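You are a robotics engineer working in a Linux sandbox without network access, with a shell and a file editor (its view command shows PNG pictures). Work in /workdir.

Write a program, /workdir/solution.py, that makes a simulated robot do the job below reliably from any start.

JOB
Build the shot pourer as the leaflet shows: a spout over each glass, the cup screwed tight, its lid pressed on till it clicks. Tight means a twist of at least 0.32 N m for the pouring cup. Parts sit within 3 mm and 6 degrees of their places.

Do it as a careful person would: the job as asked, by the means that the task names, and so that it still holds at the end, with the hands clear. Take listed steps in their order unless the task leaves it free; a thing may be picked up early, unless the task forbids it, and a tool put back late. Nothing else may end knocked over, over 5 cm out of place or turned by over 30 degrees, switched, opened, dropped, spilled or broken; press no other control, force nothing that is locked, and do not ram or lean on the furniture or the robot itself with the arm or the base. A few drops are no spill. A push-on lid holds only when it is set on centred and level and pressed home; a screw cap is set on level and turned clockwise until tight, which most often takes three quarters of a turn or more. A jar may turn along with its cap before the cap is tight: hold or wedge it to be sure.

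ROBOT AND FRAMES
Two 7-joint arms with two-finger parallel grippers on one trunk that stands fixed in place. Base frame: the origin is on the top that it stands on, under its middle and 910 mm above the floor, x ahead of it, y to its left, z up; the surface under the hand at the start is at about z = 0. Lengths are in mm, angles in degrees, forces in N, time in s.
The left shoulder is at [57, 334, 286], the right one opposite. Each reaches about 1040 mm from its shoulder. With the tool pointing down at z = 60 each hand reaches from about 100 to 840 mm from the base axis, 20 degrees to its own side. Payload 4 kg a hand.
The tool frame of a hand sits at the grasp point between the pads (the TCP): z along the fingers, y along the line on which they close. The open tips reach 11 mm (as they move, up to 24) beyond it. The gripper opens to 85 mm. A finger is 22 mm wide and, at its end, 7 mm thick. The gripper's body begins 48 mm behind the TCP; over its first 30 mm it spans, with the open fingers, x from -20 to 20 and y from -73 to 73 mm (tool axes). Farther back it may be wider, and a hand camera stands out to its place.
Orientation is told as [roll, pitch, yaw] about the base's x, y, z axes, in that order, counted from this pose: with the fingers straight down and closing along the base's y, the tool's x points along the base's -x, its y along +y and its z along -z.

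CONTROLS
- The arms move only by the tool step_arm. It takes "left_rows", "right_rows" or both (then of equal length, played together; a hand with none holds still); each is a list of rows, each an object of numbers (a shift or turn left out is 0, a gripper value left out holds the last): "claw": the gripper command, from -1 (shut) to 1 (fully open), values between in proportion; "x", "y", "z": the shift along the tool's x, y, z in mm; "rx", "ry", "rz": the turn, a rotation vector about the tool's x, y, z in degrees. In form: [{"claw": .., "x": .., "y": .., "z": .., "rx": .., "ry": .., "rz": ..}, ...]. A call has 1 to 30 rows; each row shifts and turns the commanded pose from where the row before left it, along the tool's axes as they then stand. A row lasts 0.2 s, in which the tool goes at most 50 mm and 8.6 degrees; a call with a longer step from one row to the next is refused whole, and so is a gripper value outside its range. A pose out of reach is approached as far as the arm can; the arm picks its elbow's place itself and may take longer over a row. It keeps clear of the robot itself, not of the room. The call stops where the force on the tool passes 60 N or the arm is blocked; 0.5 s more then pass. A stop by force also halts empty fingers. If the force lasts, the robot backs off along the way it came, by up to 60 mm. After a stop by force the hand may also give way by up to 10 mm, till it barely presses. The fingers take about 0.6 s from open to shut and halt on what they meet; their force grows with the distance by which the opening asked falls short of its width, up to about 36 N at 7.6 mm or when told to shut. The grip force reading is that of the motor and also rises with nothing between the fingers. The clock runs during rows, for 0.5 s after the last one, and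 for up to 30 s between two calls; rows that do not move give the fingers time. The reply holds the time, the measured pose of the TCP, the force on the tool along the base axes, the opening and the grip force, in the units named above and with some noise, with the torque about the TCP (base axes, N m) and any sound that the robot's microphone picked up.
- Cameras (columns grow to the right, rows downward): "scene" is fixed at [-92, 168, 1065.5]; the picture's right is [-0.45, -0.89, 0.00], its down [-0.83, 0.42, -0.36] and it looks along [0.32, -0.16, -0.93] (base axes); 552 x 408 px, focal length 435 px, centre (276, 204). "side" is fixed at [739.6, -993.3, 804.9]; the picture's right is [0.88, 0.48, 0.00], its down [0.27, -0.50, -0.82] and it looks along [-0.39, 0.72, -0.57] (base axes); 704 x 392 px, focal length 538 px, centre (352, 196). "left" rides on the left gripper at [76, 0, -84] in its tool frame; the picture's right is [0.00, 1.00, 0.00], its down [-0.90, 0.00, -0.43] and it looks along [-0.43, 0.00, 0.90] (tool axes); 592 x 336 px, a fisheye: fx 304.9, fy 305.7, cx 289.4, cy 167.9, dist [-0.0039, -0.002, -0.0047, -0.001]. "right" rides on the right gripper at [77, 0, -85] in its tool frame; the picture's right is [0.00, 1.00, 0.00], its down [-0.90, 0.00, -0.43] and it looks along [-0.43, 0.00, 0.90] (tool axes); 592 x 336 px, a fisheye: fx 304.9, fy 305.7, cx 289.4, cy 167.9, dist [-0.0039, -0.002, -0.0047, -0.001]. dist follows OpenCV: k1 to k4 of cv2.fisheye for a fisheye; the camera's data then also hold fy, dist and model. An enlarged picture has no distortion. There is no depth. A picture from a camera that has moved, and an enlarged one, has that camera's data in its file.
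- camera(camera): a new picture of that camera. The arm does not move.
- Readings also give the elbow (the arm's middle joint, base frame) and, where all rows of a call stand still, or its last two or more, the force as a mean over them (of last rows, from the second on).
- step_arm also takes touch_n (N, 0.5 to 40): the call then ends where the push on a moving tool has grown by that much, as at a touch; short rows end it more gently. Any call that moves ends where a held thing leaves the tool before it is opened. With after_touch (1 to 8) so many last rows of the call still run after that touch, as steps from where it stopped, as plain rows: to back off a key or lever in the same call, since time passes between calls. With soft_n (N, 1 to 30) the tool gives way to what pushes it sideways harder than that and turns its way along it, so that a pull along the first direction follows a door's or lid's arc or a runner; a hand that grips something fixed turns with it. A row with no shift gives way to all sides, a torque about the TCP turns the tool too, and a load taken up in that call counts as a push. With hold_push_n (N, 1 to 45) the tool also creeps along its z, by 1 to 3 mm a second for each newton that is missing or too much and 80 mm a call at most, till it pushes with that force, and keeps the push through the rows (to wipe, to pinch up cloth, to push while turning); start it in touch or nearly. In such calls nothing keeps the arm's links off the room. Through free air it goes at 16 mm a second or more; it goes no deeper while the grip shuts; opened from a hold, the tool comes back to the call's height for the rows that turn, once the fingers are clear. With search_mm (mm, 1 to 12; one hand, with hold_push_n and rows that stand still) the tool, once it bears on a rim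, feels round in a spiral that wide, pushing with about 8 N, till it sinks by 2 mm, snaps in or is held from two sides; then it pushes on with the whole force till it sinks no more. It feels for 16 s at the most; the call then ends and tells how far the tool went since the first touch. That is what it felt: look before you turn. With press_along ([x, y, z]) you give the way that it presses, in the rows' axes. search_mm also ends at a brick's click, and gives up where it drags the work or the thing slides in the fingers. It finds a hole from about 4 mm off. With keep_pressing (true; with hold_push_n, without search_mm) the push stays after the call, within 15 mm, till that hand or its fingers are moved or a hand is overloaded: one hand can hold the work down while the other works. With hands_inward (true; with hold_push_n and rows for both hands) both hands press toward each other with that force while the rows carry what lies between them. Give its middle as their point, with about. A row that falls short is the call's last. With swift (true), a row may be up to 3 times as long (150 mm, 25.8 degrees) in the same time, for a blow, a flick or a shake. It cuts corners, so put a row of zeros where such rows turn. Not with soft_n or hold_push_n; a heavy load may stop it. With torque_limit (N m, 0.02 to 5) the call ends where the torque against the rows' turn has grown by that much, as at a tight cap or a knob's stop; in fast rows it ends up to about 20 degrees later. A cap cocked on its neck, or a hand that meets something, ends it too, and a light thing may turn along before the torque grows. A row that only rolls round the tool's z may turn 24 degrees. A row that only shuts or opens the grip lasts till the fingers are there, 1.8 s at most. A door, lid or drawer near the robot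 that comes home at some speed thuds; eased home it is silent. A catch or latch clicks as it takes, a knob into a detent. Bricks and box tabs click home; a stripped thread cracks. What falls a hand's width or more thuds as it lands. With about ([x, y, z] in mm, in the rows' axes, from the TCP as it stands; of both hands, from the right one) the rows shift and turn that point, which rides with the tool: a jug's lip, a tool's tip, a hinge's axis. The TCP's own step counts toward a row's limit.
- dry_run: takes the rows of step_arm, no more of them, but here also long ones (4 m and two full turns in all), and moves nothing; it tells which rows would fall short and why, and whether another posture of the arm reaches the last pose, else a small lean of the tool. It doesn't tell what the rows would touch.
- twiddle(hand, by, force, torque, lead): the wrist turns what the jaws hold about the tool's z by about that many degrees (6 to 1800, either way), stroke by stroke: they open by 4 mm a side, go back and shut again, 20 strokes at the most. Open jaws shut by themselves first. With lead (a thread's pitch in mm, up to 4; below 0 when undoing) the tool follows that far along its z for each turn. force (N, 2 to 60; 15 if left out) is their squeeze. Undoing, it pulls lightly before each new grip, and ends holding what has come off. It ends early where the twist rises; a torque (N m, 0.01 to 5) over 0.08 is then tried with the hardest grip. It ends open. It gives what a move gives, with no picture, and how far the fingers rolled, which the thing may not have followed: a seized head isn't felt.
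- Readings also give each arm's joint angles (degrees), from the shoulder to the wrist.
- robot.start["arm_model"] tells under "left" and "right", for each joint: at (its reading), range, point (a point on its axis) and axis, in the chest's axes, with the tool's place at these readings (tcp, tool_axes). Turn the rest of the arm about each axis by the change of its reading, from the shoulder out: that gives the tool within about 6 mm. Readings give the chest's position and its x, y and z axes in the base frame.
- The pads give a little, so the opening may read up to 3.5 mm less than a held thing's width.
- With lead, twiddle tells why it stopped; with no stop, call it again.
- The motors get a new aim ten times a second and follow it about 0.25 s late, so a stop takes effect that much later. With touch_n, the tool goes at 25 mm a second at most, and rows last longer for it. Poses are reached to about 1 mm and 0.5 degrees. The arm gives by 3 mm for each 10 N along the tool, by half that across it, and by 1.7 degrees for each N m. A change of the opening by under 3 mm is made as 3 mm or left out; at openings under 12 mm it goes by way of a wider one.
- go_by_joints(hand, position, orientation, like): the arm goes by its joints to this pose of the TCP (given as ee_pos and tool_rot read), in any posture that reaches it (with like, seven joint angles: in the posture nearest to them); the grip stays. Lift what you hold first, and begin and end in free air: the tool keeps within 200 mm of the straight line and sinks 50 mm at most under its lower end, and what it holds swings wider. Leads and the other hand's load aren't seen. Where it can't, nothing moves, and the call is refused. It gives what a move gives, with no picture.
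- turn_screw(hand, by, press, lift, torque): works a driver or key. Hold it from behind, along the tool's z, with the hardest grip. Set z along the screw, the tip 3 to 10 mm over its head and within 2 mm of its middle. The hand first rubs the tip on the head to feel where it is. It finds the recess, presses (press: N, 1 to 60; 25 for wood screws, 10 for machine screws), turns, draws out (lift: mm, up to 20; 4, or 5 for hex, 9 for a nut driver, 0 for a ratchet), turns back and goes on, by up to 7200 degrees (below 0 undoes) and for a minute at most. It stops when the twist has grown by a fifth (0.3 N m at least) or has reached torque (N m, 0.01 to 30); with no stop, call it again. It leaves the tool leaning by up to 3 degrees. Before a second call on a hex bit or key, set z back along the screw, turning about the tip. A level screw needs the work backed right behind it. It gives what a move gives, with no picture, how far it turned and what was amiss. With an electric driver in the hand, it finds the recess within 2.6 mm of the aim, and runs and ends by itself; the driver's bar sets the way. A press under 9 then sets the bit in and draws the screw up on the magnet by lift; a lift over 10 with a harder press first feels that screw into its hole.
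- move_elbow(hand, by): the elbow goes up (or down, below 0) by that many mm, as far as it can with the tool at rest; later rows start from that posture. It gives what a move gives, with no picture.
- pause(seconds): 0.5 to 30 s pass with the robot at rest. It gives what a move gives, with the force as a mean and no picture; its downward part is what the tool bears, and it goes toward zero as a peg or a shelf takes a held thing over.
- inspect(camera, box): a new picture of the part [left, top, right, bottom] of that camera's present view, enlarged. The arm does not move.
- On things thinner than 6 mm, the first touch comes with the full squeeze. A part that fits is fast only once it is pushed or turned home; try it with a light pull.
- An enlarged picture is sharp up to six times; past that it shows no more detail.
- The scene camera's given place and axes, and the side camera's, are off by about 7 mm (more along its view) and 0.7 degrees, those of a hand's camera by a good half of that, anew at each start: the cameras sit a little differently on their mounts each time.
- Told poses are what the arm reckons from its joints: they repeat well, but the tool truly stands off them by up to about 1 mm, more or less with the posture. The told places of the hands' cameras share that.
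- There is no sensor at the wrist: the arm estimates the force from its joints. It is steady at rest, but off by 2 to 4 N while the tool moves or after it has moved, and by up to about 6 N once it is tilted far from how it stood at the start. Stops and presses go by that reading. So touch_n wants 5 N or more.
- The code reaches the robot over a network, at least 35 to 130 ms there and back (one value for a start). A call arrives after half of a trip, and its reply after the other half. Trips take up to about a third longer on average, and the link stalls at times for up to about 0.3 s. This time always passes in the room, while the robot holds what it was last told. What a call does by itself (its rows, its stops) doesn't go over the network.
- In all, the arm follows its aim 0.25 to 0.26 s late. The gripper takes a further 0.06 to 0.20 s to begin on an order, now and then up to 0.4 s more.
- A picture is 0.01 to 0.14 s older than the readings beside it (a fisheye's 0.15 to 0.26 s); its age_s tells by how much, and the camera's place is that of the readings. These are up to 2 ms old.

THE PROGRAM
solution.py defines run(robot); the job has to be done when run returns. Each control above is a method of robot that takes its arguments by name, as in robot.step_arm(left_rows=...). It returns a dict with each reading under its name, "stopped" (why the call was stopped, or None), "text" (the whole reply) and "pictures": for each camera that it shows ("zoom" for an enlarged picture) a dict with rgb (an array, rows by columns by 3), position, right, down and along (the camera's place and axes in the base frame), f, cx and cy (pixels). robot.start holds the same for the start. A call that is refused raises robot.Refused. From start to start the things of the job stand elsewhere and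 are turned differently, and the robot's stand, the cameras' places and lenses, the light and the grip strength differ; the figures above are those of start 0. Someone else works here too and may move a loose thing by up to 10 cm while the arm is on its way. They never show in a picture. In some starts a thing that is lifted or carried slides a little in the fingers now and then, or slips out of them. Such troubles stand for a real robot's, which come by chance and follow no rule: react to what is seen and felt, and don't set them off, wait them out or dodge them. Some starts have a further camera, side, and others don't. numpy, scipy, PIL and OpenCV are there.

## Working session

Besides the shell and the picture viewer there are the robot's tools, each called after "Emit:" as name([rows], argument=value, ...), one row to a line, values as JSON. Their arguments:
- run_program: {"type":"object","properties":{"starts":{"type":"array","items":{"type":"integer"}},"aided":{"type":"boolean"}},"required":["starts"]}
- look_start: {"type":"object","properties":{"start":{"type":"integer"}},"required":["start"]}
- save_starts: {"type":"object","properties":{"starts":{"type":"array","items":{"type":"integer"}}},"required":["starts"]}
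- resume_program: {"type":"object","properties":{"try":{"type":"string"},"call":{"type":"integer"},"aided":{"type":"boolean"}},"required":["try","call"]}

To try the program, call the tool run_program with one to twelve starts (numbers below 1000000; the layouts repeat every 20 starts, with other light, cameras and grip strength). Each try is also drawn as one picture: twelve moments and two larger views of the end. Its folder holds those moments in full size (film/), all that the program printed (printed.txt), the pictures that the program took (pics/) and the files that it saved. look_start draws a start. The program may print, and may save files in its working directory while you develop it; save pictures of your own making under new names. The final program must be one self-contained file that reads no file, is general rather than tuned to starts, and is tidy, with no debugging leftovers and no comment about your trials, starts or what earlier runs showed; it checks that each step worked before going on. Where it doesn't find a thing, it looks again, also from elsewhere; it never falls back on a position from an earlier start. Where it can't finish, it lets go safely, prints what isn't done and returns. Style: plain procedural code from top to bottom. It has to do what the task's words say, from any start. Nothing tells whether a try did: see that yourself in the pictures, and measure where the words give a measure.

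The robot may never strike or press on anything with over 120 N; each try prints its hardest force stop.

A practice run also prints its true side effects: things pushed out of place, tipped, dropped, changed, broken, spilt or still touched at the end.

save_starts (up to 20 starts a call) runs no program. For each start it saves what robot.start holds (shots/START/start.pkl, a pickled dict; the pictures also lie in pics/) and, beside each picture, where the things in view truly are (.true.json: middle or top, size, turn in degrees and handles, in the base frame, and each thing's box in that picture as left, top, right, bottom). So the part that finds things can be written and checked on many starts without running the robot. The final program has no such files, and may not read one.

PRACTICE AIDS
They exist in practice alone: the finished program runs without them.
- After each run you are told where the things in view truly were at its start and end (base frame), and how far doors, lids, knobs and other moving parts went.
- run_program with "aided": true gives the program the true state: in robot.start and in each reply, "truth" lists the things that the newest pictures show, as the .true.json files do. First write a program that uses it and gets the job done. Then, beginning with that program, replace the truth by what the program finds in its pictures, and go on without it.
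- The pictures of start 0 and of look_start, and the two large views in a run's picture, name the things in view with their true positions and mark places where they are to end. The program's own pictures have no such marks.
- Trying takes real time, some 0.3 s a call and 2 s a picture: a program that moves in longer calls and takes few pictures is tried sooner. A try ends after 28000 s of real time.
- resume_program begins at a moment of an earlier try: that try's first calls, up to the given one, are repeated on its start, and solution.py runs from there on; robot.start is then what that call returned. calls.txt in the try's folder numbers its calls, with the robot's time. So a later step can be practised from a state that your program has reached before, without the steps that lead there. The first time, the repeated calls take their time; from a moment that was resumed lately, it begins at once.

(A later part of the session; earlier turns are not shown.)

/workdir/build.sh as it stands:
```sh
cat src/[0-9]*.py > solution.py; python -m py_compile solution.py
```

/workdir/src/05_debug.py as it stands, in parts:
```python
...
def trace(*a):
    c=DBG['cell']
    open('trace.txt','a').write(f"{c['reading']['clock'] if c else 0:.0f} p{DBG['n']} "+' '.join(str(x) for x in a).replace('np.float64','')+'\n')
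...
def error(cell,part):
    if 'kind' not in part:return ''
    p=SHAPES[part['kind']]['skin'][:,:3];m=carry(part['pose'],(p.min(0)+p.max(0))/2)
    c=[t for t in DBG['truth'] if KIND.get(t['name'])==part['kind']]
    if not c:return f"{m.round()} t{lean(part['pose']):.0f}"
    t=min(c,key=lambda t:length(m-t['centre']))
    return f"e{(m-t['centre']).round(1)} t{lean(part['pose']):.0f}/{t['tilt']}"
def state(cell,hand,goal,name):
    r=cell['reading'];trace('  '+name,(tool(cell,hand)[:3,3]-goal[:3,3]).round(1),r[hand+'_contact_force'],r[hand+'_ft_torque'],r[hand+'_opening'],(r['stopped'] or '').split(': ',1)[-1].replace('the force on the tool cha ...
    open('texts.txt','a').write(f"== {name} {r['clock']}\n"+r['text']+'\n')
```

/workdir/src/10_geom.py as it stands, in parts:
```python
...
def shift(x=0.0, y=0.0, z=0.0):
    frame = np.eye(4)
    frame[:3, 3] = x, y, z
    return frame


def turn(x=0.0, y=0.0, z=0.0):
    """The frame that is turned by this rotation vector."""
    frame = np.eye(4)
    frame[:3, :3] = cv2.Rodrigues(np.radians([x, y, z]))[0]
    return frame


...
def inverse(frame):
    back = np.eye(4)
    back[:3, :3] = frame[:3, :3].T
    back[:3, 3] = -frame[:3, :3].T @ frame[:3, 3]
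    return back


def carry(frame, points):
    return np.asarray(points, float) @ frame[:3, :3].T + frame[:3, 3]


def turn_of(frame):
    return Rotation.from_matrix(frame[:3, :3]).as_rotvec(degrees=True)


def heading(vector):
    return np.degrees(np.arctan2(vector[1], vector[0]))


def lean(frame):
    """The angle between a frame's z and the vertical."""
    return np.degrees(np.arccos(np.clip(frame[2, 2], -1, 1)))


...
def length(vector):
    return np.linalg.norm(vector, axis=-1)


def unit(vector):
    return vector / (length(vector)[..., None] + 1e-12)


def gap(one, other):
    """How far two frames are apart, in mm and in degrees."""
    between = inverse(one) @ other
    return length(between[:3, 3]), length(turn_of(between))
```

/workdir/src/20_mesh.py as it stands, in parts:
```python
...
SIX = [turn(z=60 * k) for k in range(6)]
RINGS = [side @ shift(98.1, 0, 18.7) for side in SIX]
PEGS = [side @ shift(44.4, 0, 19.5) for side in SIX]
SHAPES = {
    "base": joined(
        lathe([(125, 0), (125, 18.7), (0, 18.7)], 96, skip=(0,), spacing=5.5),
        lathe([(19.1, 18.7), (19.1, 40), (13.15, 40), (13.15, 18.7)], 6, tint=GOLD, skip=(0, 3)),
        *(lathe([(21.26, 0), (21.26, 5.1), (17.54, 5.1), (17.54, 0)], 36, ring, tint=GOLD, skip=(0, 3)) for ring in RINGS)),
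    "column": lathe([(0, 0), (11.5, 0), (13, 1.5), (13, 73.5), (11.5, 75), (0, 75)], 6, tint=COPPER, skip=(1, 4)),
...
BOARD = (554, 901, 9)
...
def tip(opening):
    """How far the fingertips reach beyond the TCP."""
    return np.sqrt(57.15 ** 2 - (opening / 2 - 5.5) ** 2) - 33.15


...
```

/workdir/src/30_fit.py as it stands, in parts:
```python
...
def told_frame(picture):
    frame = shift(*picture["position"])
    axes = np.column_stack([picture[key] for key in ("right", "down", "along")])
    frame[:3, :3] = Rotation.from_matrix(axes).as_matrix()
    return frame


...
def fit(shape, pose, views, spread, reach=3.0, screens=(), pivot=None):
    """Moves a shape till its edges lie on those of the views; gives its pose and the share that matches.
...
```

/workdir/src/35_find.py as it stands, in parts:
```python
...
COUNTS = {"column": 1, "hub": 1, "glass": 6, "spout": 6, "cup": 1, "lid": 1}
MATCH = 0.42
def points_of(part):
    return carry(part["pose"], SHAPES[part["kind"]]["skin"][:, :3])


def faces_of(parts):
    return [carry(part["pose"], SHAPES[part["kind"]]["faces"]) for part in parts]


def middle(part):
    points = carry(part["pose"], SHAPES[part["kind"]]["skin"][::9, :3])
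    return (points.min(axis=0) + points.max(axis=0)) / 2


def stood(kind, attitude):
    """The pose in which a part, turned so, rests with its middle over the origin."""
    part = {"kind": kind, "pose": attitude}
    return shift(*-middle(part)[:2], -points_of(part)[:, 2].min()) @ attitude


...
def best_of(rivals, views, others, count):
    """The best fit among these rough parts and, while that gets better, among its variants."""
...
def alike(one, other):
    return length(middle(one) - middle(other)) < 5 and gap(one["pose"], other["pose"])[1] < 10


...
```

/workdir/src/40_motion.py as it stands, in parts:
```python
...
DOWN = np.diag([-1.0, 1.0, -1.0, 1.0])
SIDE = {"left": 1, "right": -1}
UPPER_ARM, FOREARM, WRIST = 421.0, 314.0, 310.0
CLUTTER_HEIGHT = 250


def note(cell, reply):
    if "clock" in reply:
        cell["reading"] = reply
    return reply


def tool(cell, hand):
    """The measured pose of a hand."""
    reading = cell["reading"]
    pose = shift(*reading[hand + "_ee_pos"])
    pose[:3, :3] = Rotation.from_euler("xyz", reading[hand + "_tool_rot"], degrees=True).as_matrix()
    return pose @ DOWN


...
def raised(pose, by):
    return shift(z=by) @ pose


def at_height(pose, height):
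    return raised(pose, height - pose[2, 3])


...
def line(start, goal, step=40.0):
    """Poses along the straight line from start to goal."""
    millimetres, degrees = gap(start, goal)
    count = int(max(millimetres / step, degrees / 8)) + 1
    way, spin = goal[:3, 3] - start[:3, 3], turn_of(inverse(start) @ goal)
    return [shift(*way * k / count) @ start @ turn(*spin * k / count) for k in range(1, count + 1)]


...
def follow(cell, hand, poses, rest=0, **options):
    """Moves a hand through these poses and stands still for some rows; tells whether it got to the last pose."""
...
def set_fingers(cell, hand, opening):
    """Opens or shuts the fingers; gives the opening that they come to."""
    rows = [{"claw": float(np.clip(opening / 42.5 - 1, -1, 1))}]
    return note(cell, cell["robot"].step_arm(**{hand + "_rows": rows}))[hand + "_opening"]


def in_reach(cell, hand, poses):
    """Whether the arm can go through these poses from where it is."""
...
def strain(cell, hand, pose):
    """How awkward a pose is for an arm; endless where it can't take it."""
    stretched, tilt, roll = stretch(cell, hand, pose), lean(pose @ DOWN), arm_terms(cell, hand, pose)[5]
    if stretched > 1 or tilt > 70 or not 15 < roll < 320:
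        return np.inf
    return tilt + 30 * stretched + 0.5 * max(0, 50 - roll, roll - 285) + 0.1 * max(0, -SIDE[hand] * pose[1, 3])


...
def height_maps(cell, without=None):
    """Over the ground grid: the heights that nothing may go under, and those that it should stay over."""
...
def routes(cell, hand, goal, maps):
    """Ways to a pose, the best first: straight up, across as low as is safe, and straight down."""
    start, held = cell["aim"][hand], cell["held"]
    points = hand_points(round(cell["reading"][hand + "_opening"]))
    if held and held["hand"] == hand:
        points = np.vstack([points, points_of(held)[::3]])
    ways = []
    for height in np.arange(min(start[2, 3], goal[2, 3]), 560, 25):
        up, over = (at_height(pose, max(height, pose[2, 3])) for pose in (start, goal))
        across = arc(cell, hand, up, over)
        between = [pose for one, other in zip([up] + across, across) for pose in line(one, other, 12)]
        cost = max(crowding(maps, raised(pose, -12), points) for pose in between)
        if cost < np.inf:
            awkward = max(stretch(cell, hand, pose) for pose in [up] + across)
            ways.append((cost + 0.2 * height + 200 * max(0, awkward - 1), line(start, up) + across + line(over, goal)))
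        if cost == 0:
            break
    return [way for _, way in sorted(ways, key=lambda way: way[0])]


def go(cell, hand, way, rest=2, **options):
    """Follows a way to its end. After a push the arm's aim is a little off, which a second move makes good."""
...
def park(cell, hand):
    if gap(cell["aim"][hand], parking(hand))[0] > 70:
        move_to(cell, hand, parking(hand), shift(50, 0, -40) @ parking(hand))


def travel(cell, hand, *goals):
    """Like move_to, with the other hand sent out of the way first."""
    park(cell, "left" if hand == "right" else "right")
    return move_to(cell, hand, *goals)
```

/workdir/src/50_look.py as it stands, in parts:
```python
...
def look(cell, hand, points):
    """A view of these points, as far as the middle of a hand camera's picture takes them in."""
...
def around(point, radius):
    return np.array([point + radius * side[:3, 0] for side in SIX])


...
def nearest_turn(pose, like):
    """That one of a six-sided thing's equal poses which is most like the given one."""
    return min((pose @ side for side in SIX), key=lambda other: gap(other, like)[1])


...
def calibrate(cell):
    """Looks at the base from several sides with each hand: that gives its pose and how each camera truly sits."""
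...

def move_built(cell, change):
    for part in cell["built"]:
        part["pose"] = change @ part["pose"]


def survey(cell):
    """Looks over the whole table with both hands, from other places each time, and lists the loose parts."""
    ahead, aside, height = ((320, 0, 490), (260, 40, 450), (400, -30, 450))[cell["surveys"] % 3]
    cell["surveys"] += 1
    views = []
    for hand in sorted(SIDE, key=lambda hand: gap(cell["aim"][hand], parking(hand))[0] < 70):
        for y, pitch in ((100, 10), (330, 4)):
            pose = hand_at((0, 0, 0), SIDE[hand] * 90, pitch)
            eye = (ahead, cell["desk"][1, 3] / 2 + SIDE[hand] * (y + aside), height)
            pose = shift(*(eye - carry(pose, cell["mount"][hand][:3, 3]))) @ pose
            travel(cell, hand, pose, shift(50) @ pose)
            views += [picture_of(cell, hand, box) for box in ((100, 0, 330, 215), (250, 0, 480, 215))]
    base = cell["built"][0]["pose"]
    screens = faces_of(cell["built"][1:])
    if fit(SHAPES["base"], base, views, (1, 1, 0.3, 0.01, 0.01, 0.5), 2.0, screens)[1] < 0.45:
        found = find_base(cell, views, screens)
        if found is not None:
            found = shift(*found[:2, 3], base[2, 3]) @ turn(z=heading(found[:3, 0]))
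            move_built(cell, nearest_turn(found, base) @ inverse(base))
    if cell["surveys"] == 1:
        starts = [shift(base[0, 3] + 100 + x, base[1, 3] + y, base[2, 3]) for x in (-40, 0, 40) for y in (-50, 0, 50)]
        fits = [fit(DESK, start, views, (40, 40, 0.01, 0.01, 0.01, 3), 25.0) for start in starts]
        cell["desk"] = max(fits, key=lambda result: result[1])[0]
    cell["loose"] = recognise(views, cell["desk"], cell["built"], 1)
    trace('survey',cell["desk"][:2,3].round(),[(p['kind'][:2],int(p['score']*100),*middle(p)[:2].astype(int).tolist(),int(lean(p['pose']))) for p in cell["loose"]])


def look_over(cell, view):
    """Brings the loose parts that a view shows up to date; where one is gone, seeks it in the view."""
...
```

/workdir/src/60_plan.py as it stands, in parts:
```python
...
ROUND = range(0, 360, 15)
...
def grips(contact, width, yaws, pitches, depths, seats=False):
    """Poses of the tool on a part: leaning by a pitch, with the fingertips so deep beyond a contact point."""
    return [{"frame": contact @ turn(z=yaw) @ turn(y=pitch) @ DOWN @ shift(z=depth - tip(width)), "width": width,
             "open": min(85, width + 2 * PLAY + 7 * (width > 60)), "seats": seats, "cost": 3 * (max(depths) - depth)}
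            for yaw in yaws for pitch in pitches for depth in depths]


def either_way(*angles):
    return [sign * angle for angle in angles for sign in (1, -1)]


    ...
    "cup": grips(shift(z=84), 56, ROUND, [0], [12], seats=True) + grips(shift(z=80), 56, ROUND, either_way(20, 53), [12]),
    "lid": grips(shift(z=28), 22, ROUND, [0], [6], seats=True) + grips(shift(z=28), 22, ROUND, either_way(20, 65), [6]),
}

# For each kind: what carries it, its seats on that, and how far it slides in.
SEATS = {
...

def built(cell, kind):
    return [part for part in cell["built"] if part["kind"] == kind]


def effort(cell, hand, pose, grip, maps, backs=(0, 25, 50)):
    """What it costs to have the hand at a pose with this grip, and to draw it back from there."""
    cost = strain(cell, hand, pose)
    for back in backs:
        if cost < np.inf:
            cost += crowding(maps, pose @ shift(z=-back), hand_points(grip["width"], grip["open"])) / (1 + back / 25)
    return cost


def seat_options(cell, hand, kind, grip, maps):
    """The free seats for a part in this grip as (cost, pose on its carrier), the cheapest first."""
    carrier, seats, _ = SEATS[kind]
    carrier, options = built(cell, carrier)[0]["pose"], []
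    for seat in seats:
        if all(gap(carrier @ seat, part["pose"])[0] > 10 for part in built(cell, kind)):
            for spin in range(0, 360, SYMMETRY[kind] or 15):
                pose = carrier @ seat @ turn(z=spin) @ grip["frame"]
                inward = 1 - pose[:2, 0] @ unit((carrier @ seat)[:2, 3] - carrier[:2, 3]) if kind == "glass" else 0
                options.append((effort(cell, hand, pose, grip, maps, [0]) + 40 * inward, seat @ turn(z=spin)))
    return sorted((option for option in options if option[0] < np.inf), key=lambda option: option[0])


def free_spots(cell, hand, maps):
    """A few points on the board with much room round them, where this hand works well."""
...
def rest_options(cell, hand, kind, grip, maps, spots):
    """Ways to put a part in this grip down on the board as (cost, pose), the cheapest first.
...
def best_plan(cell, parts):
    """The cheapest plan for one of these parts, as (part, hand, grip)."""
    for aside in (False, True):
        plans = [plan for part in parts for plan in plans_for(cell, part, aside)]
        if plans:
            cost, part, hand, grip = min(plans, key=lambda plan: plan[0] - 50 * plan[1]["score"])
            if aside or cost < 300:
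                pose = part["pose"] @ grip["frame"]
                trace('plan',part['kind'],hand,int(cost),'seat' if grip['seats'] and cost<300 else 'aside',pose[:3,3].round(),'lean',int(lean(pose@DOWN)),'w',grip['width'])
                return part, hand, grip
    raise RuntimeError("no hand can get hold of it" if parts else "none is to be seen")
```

View /workdir/v/a.png

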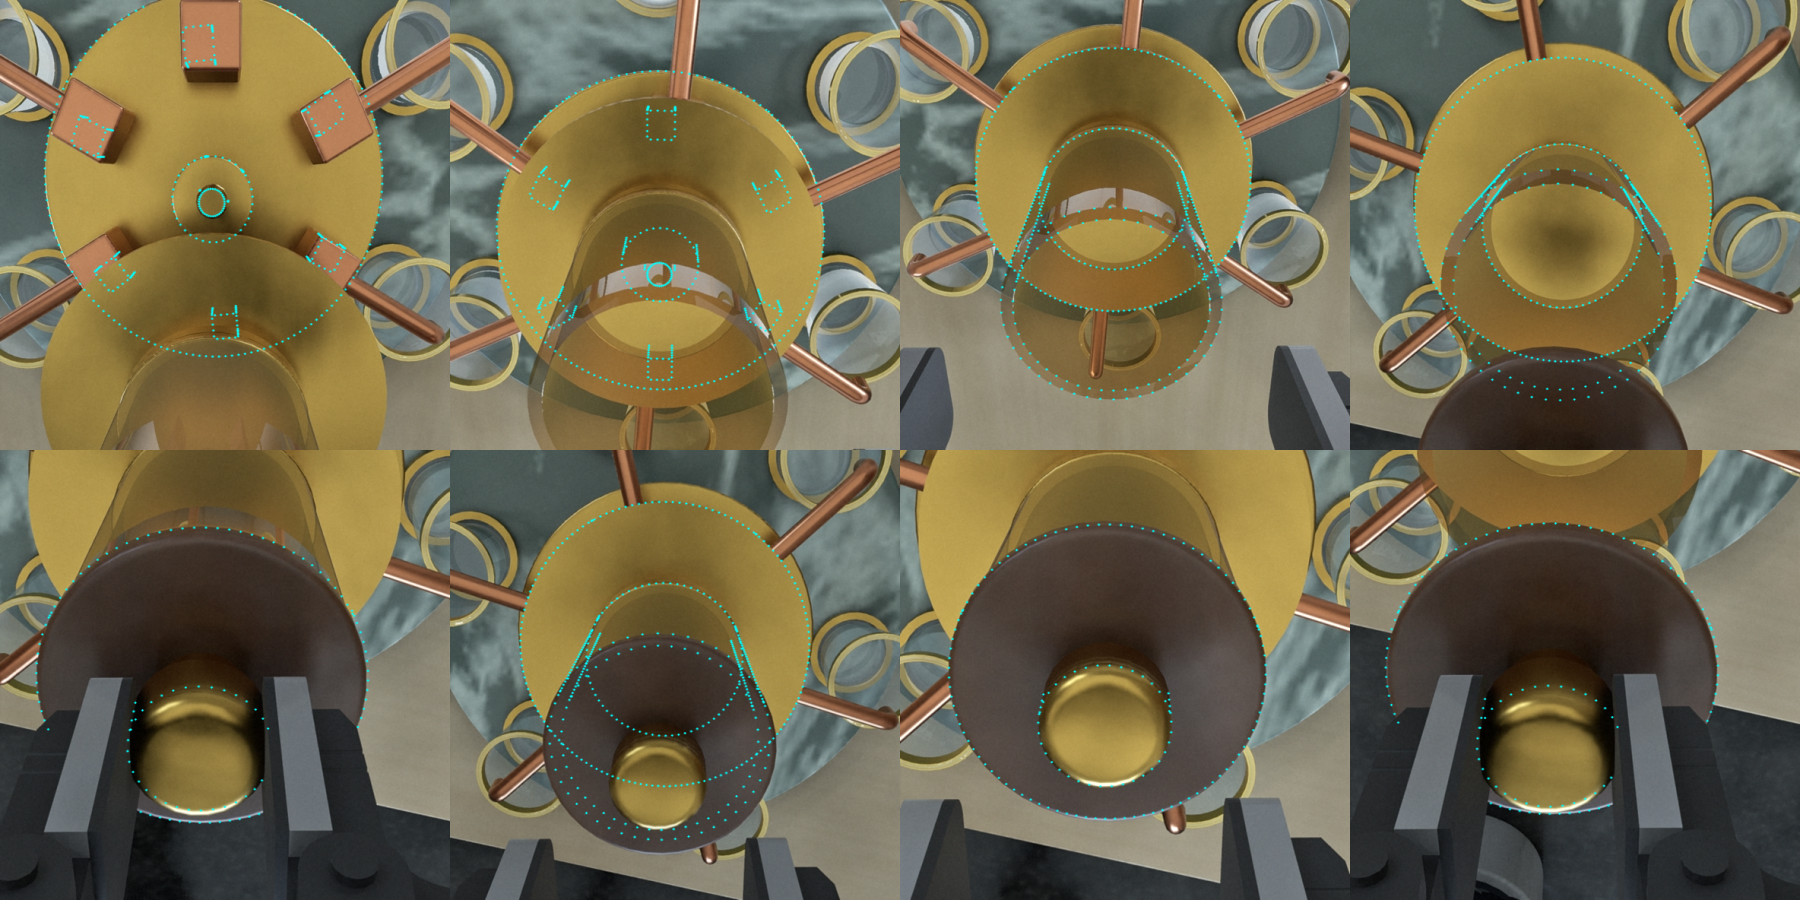

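```bash
cd /workdir && cp -r src src_v1 && python - <<'E'
import re
def sub(f,a,b):
    s=open(f).read();assert a in s,(f,a);open(f,'w').write(s.replace(a,b))
# ---- plan
f='src/60_plan.py'
sub(f,'"cost": 3 * (max(depths) - depth)}','"cost": 6 * (max(depths) - depth)}')
sub(f,'"lid": grips(shift(z=28), 22, ROUND, [0], [6], seats=True)','"lid": grips(shift(z=28), 22, ROUND, [0], [10], seats=True)')
s=open(f).read()
a=s.index('# For each kind: what carries it');b=s.index('def built(')
s=s[:a]+'''# For each kind: what carries it, its seats on that, how far it slides in, and how far over its seat it may then stay.
SEATS = {
    "column": ("base", [shift(z=20.1)], 20.0, 3.0),
    "hub": ("base", [shift(z=78.6)], 15.7, 3.0),
    "glass": ("base", [ring @ shift(z=2.1) for ring in RINGS], 3.5, 1.8),
    "spout": ("hub", PEGS, 12.8, 6.0),
    "cup": ("hub", [shift(z=40.2)], 10.8, 8.0),
    "lid": ("cup", [shift(z=88.0)], 8.0, 5.5),
}


'''+s[b:]
s=s.replace('''def effort(cell''','''def due(cell):
    """The kind whose turn it is, or None when all parts are seated."""
    return next((kind for kind, count in COUNTS.items() if len(built(cell, kind)) < count), None)


def over_peg(seat, side, apart=0.0, dip=0.0, tilt=22.0):
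    """A spout's pose with an outer corner of its hole lowest: so far off the peg's top corner, and so far under it."""
    return (seat @ shift(4.5 + apart, side * (4.5 + apart), SEATS["spout"][2] - dip) @ turn(-side * tilt, tilt)
            @ shift(-4.86, -side * 4.86))


def effort(cell''',1)
s=s.replace('''    carrier, seats, _ = SEATS[kind]
    carrier, options = built(cell, carrier)[0]["pose"], []
    for seat in seats:''','''    if kind != due(cell) or not grip["seats"]:
        return []
    carrier, options = built(cell, SEATS[kind][0])[0]["pose"], []
    for seat in SEATS[kind][1]:''')
s=s.replace('''                inward = 1 - pose[:2, 0] @ unit((carrier @ seat)[:2, 3] - carrier[:2, 3]) if kind == "glass" else 0
                options.append((effort(cell, hand, pose, grip, maps, [0]) + 40 * inward, seat @ turn(z=spin)))''','''                cost = effort(cell, hand, pose, grip, maps, [0])
                if kind == "glass":
                    cost += 40 * (1 - pose[:2, 0] @ unit((carrier @ seat)[:2, 3] - carrier[:2, 3]))
                if kind == "spout":
                    cost += min(strain(cell, hand, over_peg(carrier @ seat, side) @ grip["frame"]) for side in (1, -1)) / 2
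                options.append((cost, seat @ turn(z=spin)))''')
s=s.replace('''"""The cheapest plan for one of these parts, as (part, hand, grip)."""''','''"""The cheapest plan for one of these parts, as (part, hand, grip), or None."""''')
s=s.replace('''    raise RuntimeError("no hand can get hold of it" if parts else "none is to be seen")
''','''    return None


def next_plan(cell):
    """A plan for a part whose turn it is or, where none can be gripped, for one that lies in its way."""
    wanted = [part for part in cell["loose"] if part["kind"] == due(cell)]
    in_the_way = [other for other in cell["loose"] if other["kind"] != due(cell)
                  and any(length((middle(other) - middle(part))[:2]) < 125 for part in wanted)]
    plan = best_plan(cell, wanted) or best_plan(cell, in_the_way)
    if plan is None:
        raise RuntimeError("no hand can get hold of it" if wanted else "none is to be seen")
    return plan
''')
open(f,'w').write(s)
# ---- motion
f='src/40_motion.py'
sub(f,'''    ways = []
    for height in np.arange''','''    if length((goal - start)[:2, 3]) > 90:
        maps = [np.maximum(heights, CRUISING_HEIGHT) for heights in maps]
    ways = []
    for height in np.arange''')
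sub(f,'CLUTTER_HEIGHT = 250\n','CLUTTER_HEIGHT, CRUISING_HEIGHT = 250, 60\n')
sub(f,'''        cell["reading"] = reply
''','''        cell["reading"] = reply
        cell["heard"] += str(reply.get("heard", ""))
        if reply.get("heard"):trace('HEARD',reply["heard"])
''')
sub('src/50_look.py','''def move_built(cell, change):
    for part in cell["built"]:
        part["pose"] = change @ part["pose"]
''','''def move_built(cell, carrier, pose):
    """Gives a seated part a new pose; what it carries goes with it."""
    riders = {"base": SHAPES, "hub": ("hub", "spout", "cup", "lid"), "cup": ("cup", "lid")}[carrier["kind"]]
    change = pose @ inverse(carrier["pose"])
    for part in cell["built"]:
        if part["kind"] in riders:
            part["pose"] = change @ part["pose"]
''')
sub('src/50_look.py','move_built(cell, nearest_turn(found, base) @ inverse(base))','move_built(cell, cell["built"][0], nearest_turn(found, base))')
E
cat > src/70_work.py <<'E'
# ---------------------------------------------------------------- picking and putting down

def close_in(cell, plan):
    """Looks closely at a plan's part from two places, ending just short of it; gives the plan as it then stands."""
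    views = []
    for _ in range(7):
        if plan is None:
            return None
        part, hand, grip = plan
        pose, place = part["pose"] @ grip["frame"], middle(part)
        cell["trying"] = (hand, pose)
        if len(views) > 1 and views[-1]["hand"] == hand and np.less(gap(cell["aim"][hand], pose @ shift(z=-50)), (20, 12)).all():
            return plan
        if views:
            travel(cell, hand, pose @ shift(z=-50), pose @ shift(z=-65))
            views.append(look(cell, hand, np.vstack([points_of(part), around(place, 35)])))
            others = [other for other in cell["built"] + cell["loose"] if other is not part]
            alone, both = best_of([part], views[-1:], others, 1), best_of([part], views[-2:], others, 2)
            trace(' close',alone.get('dbg'),both.get('dbg'),error(cell,alone),error(cell,both))
            if min(alone["score"], both["score"]) > max(MATCH, 0.75 * max(alone["score"], both["score"])):
                part.update(both)
            else:
                views = []
        else:
            travel(cell, hand, *(pose @ shift(x=x, z=-back) for x, back in ((-70, 140), (0, 140), (0, 90))))
            views = [look(cell, hand, around(place, 150))]
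            look_over(cell, views[0])
            near = [other for other in cell["loose"] if other["kind"] == part["kind"] and length(middle(other) - place) < 130]
            if not near:
                raise RuntimeError("it is no longer where it was")
            part = min(near, key=lambda other: length(middle(other) - place))
            trace(' high',part.get('dbg'),error(cell,part))
        plan = best_plan(cell, [part])
    raise RuntimeError("it looks different each time")


def pick(cell, part, hand, grip):
    """Grips a loose part and lifts it."""
    pose = part["pose"] @ grip["frame"]
    way = line(cell["aim"][hand], pose @ shift(z=-35)) + line(pose @ shift(z=-35), pose, 10)
    if not in_reach(cell, hand, way):
        raise RuntimeError("it is out of reach")
    set_fingers(cell, hand, grip["open"])
    go(cell, hand, way, rest=0, touch_n=10)
    width = set_fingers(cell, hand, 0)
    trace(' grip',width,np.round(gap(tool(cell,hand),pose),1))
    if abs(width + 1 - grip["width"]) > 5:
        set_fingers(cell, hand, grip["open"])
        raise RuntimeError("the fingers did not close on it")
    cell["loose"] = [other for other in cell["loose"] if other is not part]
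    cell["held"] = {"kind": part["kind"], "hand": hand, "grip": grip, "pose": inverse(grip["frame"])}
    cell["trying"] = None
    go(cell, hand, line(cell["aim"][hand], raised(cell["aim"][hand], 50), 15))
    look_at_held(cell)


def look_at_held(cell, strict=True):
    """Measures how the held part lies in the fingers; it may have slid or swung in them."""
    held = cell["held"]
    hand, pivot = held["hand"], shift(z=tip(held["grip"]["width"]) - 10)
    view = look(cell, hand, carry(tool(cell, hand), points_of(held)))
    pivot, last = view["tool"] @ pivot, view["tool"] @ held["pose"]
    fits = []
    for swings, slides in (((0, -3, 3, -8, 8), (0, 4, 9)), ([0], (-12, -6, 13, 17, 21, 25)), (either_way(18, 30, 45, 60, 75), (0, 8, 15))):
        for swing in swings:
            for slide in slides:
                start = raised(pivot @ turn(y=swing) @ inverse(pivot) @ last, -slide)
                pose, score = fit(SHAPES[held["kind"]], start, [view], (2, 0.7, 2, 1.5, 4, 4), 3.0, pivot=pivot)
                fits.append((score + 0.015 * (swing == slide == 0), pose))
        score, pose = max(fits, key=lambda result: result[0])
        if score > 0.68:
            break
    change = inverse(pivot) @ pose @ inverse(last) @ pivot
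    trace(' held',round(score,2),change[:3,3].round(1),turn_of(change).round(1),error(cell,dict(held,pose=pose)))
    if score > 0.35:
        held["pose"] = inverse(view["tool"]) @ pose
    elif strict:
        raise RuntimeError("what the hand holds can't be made out")


def in_hand(cell):
    """The held part, with its pose in the room."""
    return dict(cell["held"], pose=tool(cell, cell["held"]["hand"]) @ cell["held"]["pose"])


def held_grip(cell):
    """The grip as it is now."""
    return dict(cell["held"]["grip"], frame=inverse(cell["held"]["pose"]))


def let_go(cell):
    held = cell["held"]
    set_fingers(cell, held["hand"], held["grip"]["open"])
    cell["held"] = None
    aim = cell["aim"][held["hand"]]
    go(cell, held["hand"], line(aim, aim @ shift(z=-50), 20))


def set_aside(cell):
    """Puts the held part down on a free spot of the board, upright if that can be done."""
    held, maps = cell["held"], height_maps(cell)
    kind, hand, grip = held["kind"], held["hand"], held_grip(cell)
    spots = free_spots(cell, hand, maps)
    options = [pose for _, pose in rest_options(cell, hand, kind, grip, maps, spots)[:10]]
    options += [shift(*spot) @ turn(z=yaw) @ stood(kind, in_hand(cell)["pose"]) for yaw in (0, 60, -60) for spot in spots]
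    rest = options[travel(cell, hand, *(raised(pose @ grip["frame"], 35) for pose in options))]
    look_at_held(cell, strict=False)
    goal = rest @ inverse(held["pose"])
    follow(cell, hand, line(cell["aim"][hand], raised(goal, 12), 15) + line(raised(goal, 12), raised(goal, -8), 3), touch_n=7)
    trace(' aside',rest[:3,3].round(),int(lean(rest)),'tool',int(lean(goal@DOWN)),(tool(cell,hand)[2,3]-goal[2,3]).round(1),bool(cell['reading']['stopped']))
    if lean(rest) < 45:
        rest = shift(*rest[:2, 3], cell["desk"][2, 3]) @ turn(z=heading(rest[:3, 0]))
    let_go(cell)
    cell["loose"].append({"kind": kind, "pose": rest, "score": 1})


# ---------------------------------------------------------------- seating

TWIST, THREAD, HUB_PLAY, HARDEST_PUSH = 0.5, 2.0, 6.0, 50.0


def carrier_pose(cell, hand, part):
    """Looks at what carries a part, which may stand in the way; gives the carrier's pose."""
    carrier = built(cell, SEATS[part["kind"]][0])[0]
    view = look(cell, hand, points_of(carrier))
    screens = faces_of([other for other in cell["built"] if other is not carrier] + [part])
    tilt = 0.1 if carrier["kind"] == "base" else 1.0
    fits = []
    for changes in ([turn(z=yaw) for yaw in (0, -5, 5)], [side @ shift(6) @ inverse(side) for side in SIX]):
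        for change in changes:
            pose, score = fit(SHAPES[carrier["kind"]], carrier["pose"] @ change, [view], (2, 2, 1, tilt, tilt, 2), 3.0, screens)
            fits.append((score + 0.03 * (not fits), pose))
        score, pose = max(fits, key=lambda result: result[0])
        if score > 0.6:
            break
    trace(' carrier',round(score,2),(pose[:3,3]-carrier['pose'][:3,3]).round(1),turn_of(pose@inverse(carrier['pose'])).round(1),round(lean(pose),1))
    if score < 0.3:
        raise RuntimeError(f"the {carrier['kind']} isn't where it was")
    move_built(cell, carrier, pose)
    return pose


def misfit(pose, home):
    """How far a part is from its seat: sideways and upward in mm, and in degrees of tilt."""
    off = inverse(home) @ pose
    return length(off[:2, 3]), off[2, 3], lean(off)


def line_up(cell, hand, goal):
    """Comes down on a pose till the hand stands on it closely; always from above, as friction then acts alike."""
    go(cell, hand, line(cell["aim"][hand], raised(goal, 12), 20), rest=0)
    for _ in range(5):
        aim = goal @ inverse(tool(cell, hand)) @ cell["aim"][hand]
        go(cell, hand, line(cell["aim"][hand], raised(aim, 6), 20) + [raised(aim, 3), aim], rest=0)
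        miss = (in_hand(cell)["pose"] - goal @ cell["held"]["pose"])[:3, 3]
        if length(miss[:2]) < 0.35 and abs(miss[2]) < 1.3:
            break
    trace('  line',_,miss.round(2))


def hook_on(cell, hand, home, attempt):
    """Gets a spout's hole over its peg: tilted, it is slid against the peg corner to corner, and then set upright."""
    frame, dip = inverse(cell["held"]["pose"]), (3.4, 3.4, 2.7, 4.1, 3.0, 3.8)[attempt]
    ways = []
    for side in sorted((1, -1), key=lambda side: strain(cell, hand, over_peg(home, side) @ frame)):
        way = line(cell["aim"][hand], over_peg(home, side, 9, -5) @ frame)
        way += [over_peg(home, side, *stop) @ frame for stop in ((9, -1), (9, dip), (6, dip), (3.5, dip))]
        if in_reach(cell, hand, way):
            ways.append((side, way))
    if not ways:
        raise RuntimeError("the arm can't tilt it over its peg")
    side, way = ways[attempt % len(ways)]
    go(cell, hand, way, rest=0)
    cell["aim"][hand] = tool(cell, hand)
    stops = [(apart, dip) for apart in (2, 0.8, -0.5, -1.8, -1.8)]
    stops += [(np.interp(tilt, (0, 5, 21), (0.2, -1, -1.8)), dip + 1 - tilt / 21, tilt) for tilt in range(21, -1, -3)]
    go(cell, hand, [over_peg(home, side, *stop) @ frame for stop in stops], rest=0)
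    trace('  hook',side,dip,len(ways),cell['reading'][hand+'_contact_force'])


def lower(cell, hand, goal, force):
    """Lowers the held part to a little under its goal, or till it meets this force; gives how far it stays over."""
    aim = cell["aim"][hand]
    follow(cell, hand, line(aim, at_height(aim, goal[2, 3] - 0.3 * force), 3), touch_n=force)
    state(cell,hand,goal,f'lower{force}')
    return tool(cell, hand)[2, 3] - goal[2, 3]


def insert(cell, place):
    """Brings the held part into a seat on its carrier; if it sticks, lifts it, looks again and feels for the seat."""
    held = cell["held"]
    kind, hand = held["kind"], held["hand"]
    depth, allowed = SEATS[kind][2:]
    for attempt in range(6):
        look_at_held(cell)
        home = carrier_pose(cell, hand, in_hand(cell)) @ place
        goal = home @ inverse(held["pose"])
        if kind == "spout":
            hook_on(cell, hand, home, attempt)
        else:
            line_up(cell, hand, raised(goal, depth + 3.5))
        short = lower(cell, hand, goal, 6)
        if kind in ("column", "hub") and 2 < short < depth - 2:
            short = lower(cell, hand, goal, 16)
        if kind != "spout" and short > allowed and attempt % 2:
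            follow(cell, hand, [cell["aim"][hand]], hold_push_n=8, search_mm=2.5)
            state(cell,hand,goal,'search')
            follow(cell, hand, [raised(cell["aim"][hand], 3.5)], rest=2)
        look_at_held(cell)
        aside, above, tilt = misfit(in_hand(cell)["pose"], home)
        trace(' in',kind,attempt,np.round((aside,above,tilt),1),hand)
        if aside < (2.5 if kind == "glass" else 6) and above < allowed and tilt < 9:
            return
        go(cell, hand, line(cell["aim"][hand], raised(goal, depth + 22), 10))
    raise RuntimeError("it won't go into its seat")


def screw_tight(cell, hand):
    """Turns the cup till the twist is there twice running, then turns the hub back to the middle of its play."""
    rolled, stops = 0.0, 0
    for _ in range(8):
        reply = note(cell, cell["robot"].twiddle(hand=hand, by=60 if stops else 600, force=30, torque=TWIST, lead=THREAD))
        cell["aim"][hand] = tool(cell, hand)
        state(cell,hand,in_hand(cell)['pose'],'twiddle')
        rolled += reply["fingers rolled"]
        stops = stops + 1 if "torque" in (reply["stopped"] or "") else 0
        if stops == 2 or rolled > 2400:
            break
    if stops < 2 or rolled < 450:
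        note(cell, cell["robot"].twiddle(hand=hand, by=-min(rolled + 180, 1800), force=30, lead=-THREAD))
        set_fingers(cell, hand, 0)
        raise RuntimeError("the thread doesn't take")
    set_fingers(cell, hand, 0)
    go(cell, hand, [cell["aim"][hand] @ turn(z=-HUB_PLAY * share) for share in (0.5, 1)], rest=0)


def press_home(cell, hand):
    """Presses the lid down, a little harder each time, till it clicks; eases off again."""
    start = cell["reading"][hand + "_contact_force"][2]
    for _ in range(20):
        force = cell["reading"][hand + "_contact_force"][2] - start
        if "snap" in cell["heard"] or "click" in cell["heard"] or force > HARDEST_PUSH:
            break
        note(cell, cell["robot"].step_arm(**{hand + "_rows": [{"z": 1.5}, {}]}))
        state(cell,hand,built(cell,'cup')[0]['pose']@shift(z=88)@inverse(cell['held']['pose']),'press')
    note(cell, cell["robot"].step_arm(**{hand + "_rows": [{"z": -0.3 * max(force - 2, 0)}, {}]}))
    cell["aim"][hand] = tool(cell, hand)
    return "snap" in cell["heard"] or "click" in cell["heard"]


def seat(cell, options):
    """Sets the held part on one of these seats, makes it fast, and checks how it sits once it is let go."""
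    held = cell["held"]
    kind, hand = held["kind"], held["hand"]
    carrier, back = built(cell, SEATS[kind][0])[0], {"hub": 55, "cup": 60, "lid": 30, "column": 10}.get(kind, 0)
    hovers = [raised(carrier["pose"] @ pose @ inverse(held["pose"]), SEATS[kind][2] + 22) @ shift(-back) for pose in options]
    place = options[travel(cell, hand, *hovers)]
    cell["heard"] = ""
    insert(cell, place)
    if kind == "cup":
        screw_tight(cell, hand)
    if kind == "lid" and not press_home(cell, hand):
        print("The lid was pressed as hard as is safe, but no click was heard.")
    let_go(cell)
    home = carrier_pose(cell, hand, {"kind": kind, "pose": carrier["pose"] @ place}) @ place
    view = look(cell, hand, carry(home, SHAPES[kind]["skin"][:, :3]))
    starts = [home] + [raised(home @ side, 3) @ turn(y=10) @ inverse(side) for side in SIX]
    fits = [fit(SHAPES[kind], start, [view], (2, 2, 2, 3, 3, 3), 3.0, faces_of(cell["built"])) for start in starts]
    pose, score = max(fits, key=lambda result: result[1] + 0.05 * (result is fits[0]))
    aside, above, tilt = misfit(pose, home)
    trace(' SEATED',kind,round(score,2),np.round((aside,above,tilt),1),error(cell,dict(kind=kind,pose=pose)))
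    seated = score > 0.4 and aside < 3 and above < 3 and tilt < (9 if kind == "spout" else 5)
    if not seated and kind in ("cup", "lid"):
        print(f"The {kind} is fast, but looks {aside:.0f} mm aside, {above:.0f} mm high and {tilt:.0f} degrees askew.")
    cell["built" if seated or kind in ("cup", "lid") else "loose"].append({"kind": kind, "pose": pose, "score": score})


E
cat > src/90_run.py <<'E'
# ---------------------------------------------------------------- the job

def free_hands(cell):
    """Lifts the hands clear of whatever they are at, and puts down what is still held."""
    note(cell, cell["robot"].pause(seconds=1.0))
    if cell["held"] and cell["reading"][cell["held"]["hand"] + "_opening"] < 8:
        cell["held"] = None
    for hand in SIDE:
        aim = cell["aim"][hand] = tool(cell, hand)
        if aim[2, 3] < 250:
            follow(cell, hand, line(aim, raised(aim, 50), 15), rest=2)
    if cell["held"]:
        look_at_held(cell, strict=False)
        set_aside(cell)


def take_stock(cell):
    """Finds out afresh where everything is."""
    cell["failed"] += [cell["trying"]] if cell["trying"] else []
    cell["trying"] = None
    free_hands(cell)
    if not cell["built"]:
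        calibrate(cell)
    survey(cell)


def work_on(cell):
    """Takes the next part, and seats it or puts it where it can be gripped better."""
    plan = close_in(cell, next_plan(cell))
    if plan:
        pick(cell, *plan)
        options = seat_options(cell, plan[1], plan[0]["kind"], held_grip(cell), height_maps(cell))
        if options:
            seat(cell, [pose for _, pose in options[:8]])
        else:
            set_aside(cell)


def new_cell(robot):
    """All that the program knows of the robot and the table."""
    start = robot.start
    cell = {"robot": robot, "reading": start, "heard": "", "built": [], "loose": [], "held": None, "surveys": 0,
            "trying": None, "failed": [], "desk": shift(440, 0, BOARD[2]), "error": {hand: np.eye(4) for hand in SIDE}}
    cell["shoulder"] = {hand: np.add(start["arm_model"][hand]["point"][1], start["chest position"]) for hand in SIDE}
    cell["aim"] = {hand: tool(cell, hand) for hand in SIDE}
    cell["mount"] = {hand: inverse(tool(cell, hand)) @ told_frame(start["pictures"][hand]) for hand in SIDE}
    cell["lens"] = {hand: dict(start["pictures"][hand], rgb=None, rows=len(start["pictures"][hand]["rgb"])) for hand in SIDE}
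    return cell


def run(robot):
    cell, sure, mishaps = new_cell(robot), False, 0
    for _ in range(70):
        if not due(cell) or mishaps > 15:
            break
        try:
            if not sure:
                take_stock(cell)
            sure = True
            work_on(cell)
        except Exception as trouble:
            print(f"Trouble with the {due(cell)}: {trouble}")
            trace('MISHAP',due(cell),trouble,'' if isinstance(trouble,RuntimeError) else __import__('traceback').format_exc())
            sure, mishaps = False, mishaps + 1
    try:
        if due(cell):
            free_hands(cell)
        for hand in SIDE:
            park(cell, hand)
    except Exception as trouble:
        print(f"The hands could not be cleared: {trouble}")
    lacking = [f"{count - len(built(cell, kind))} x {kind}" for kind, count in COUNTS.items() if len(built(cell, kind)) < count]
    print("Not done: " + ", ".join(lacking) if lacking else "The shot pourer is built.")
E
sh build.sh
```

```text
(no output)
```

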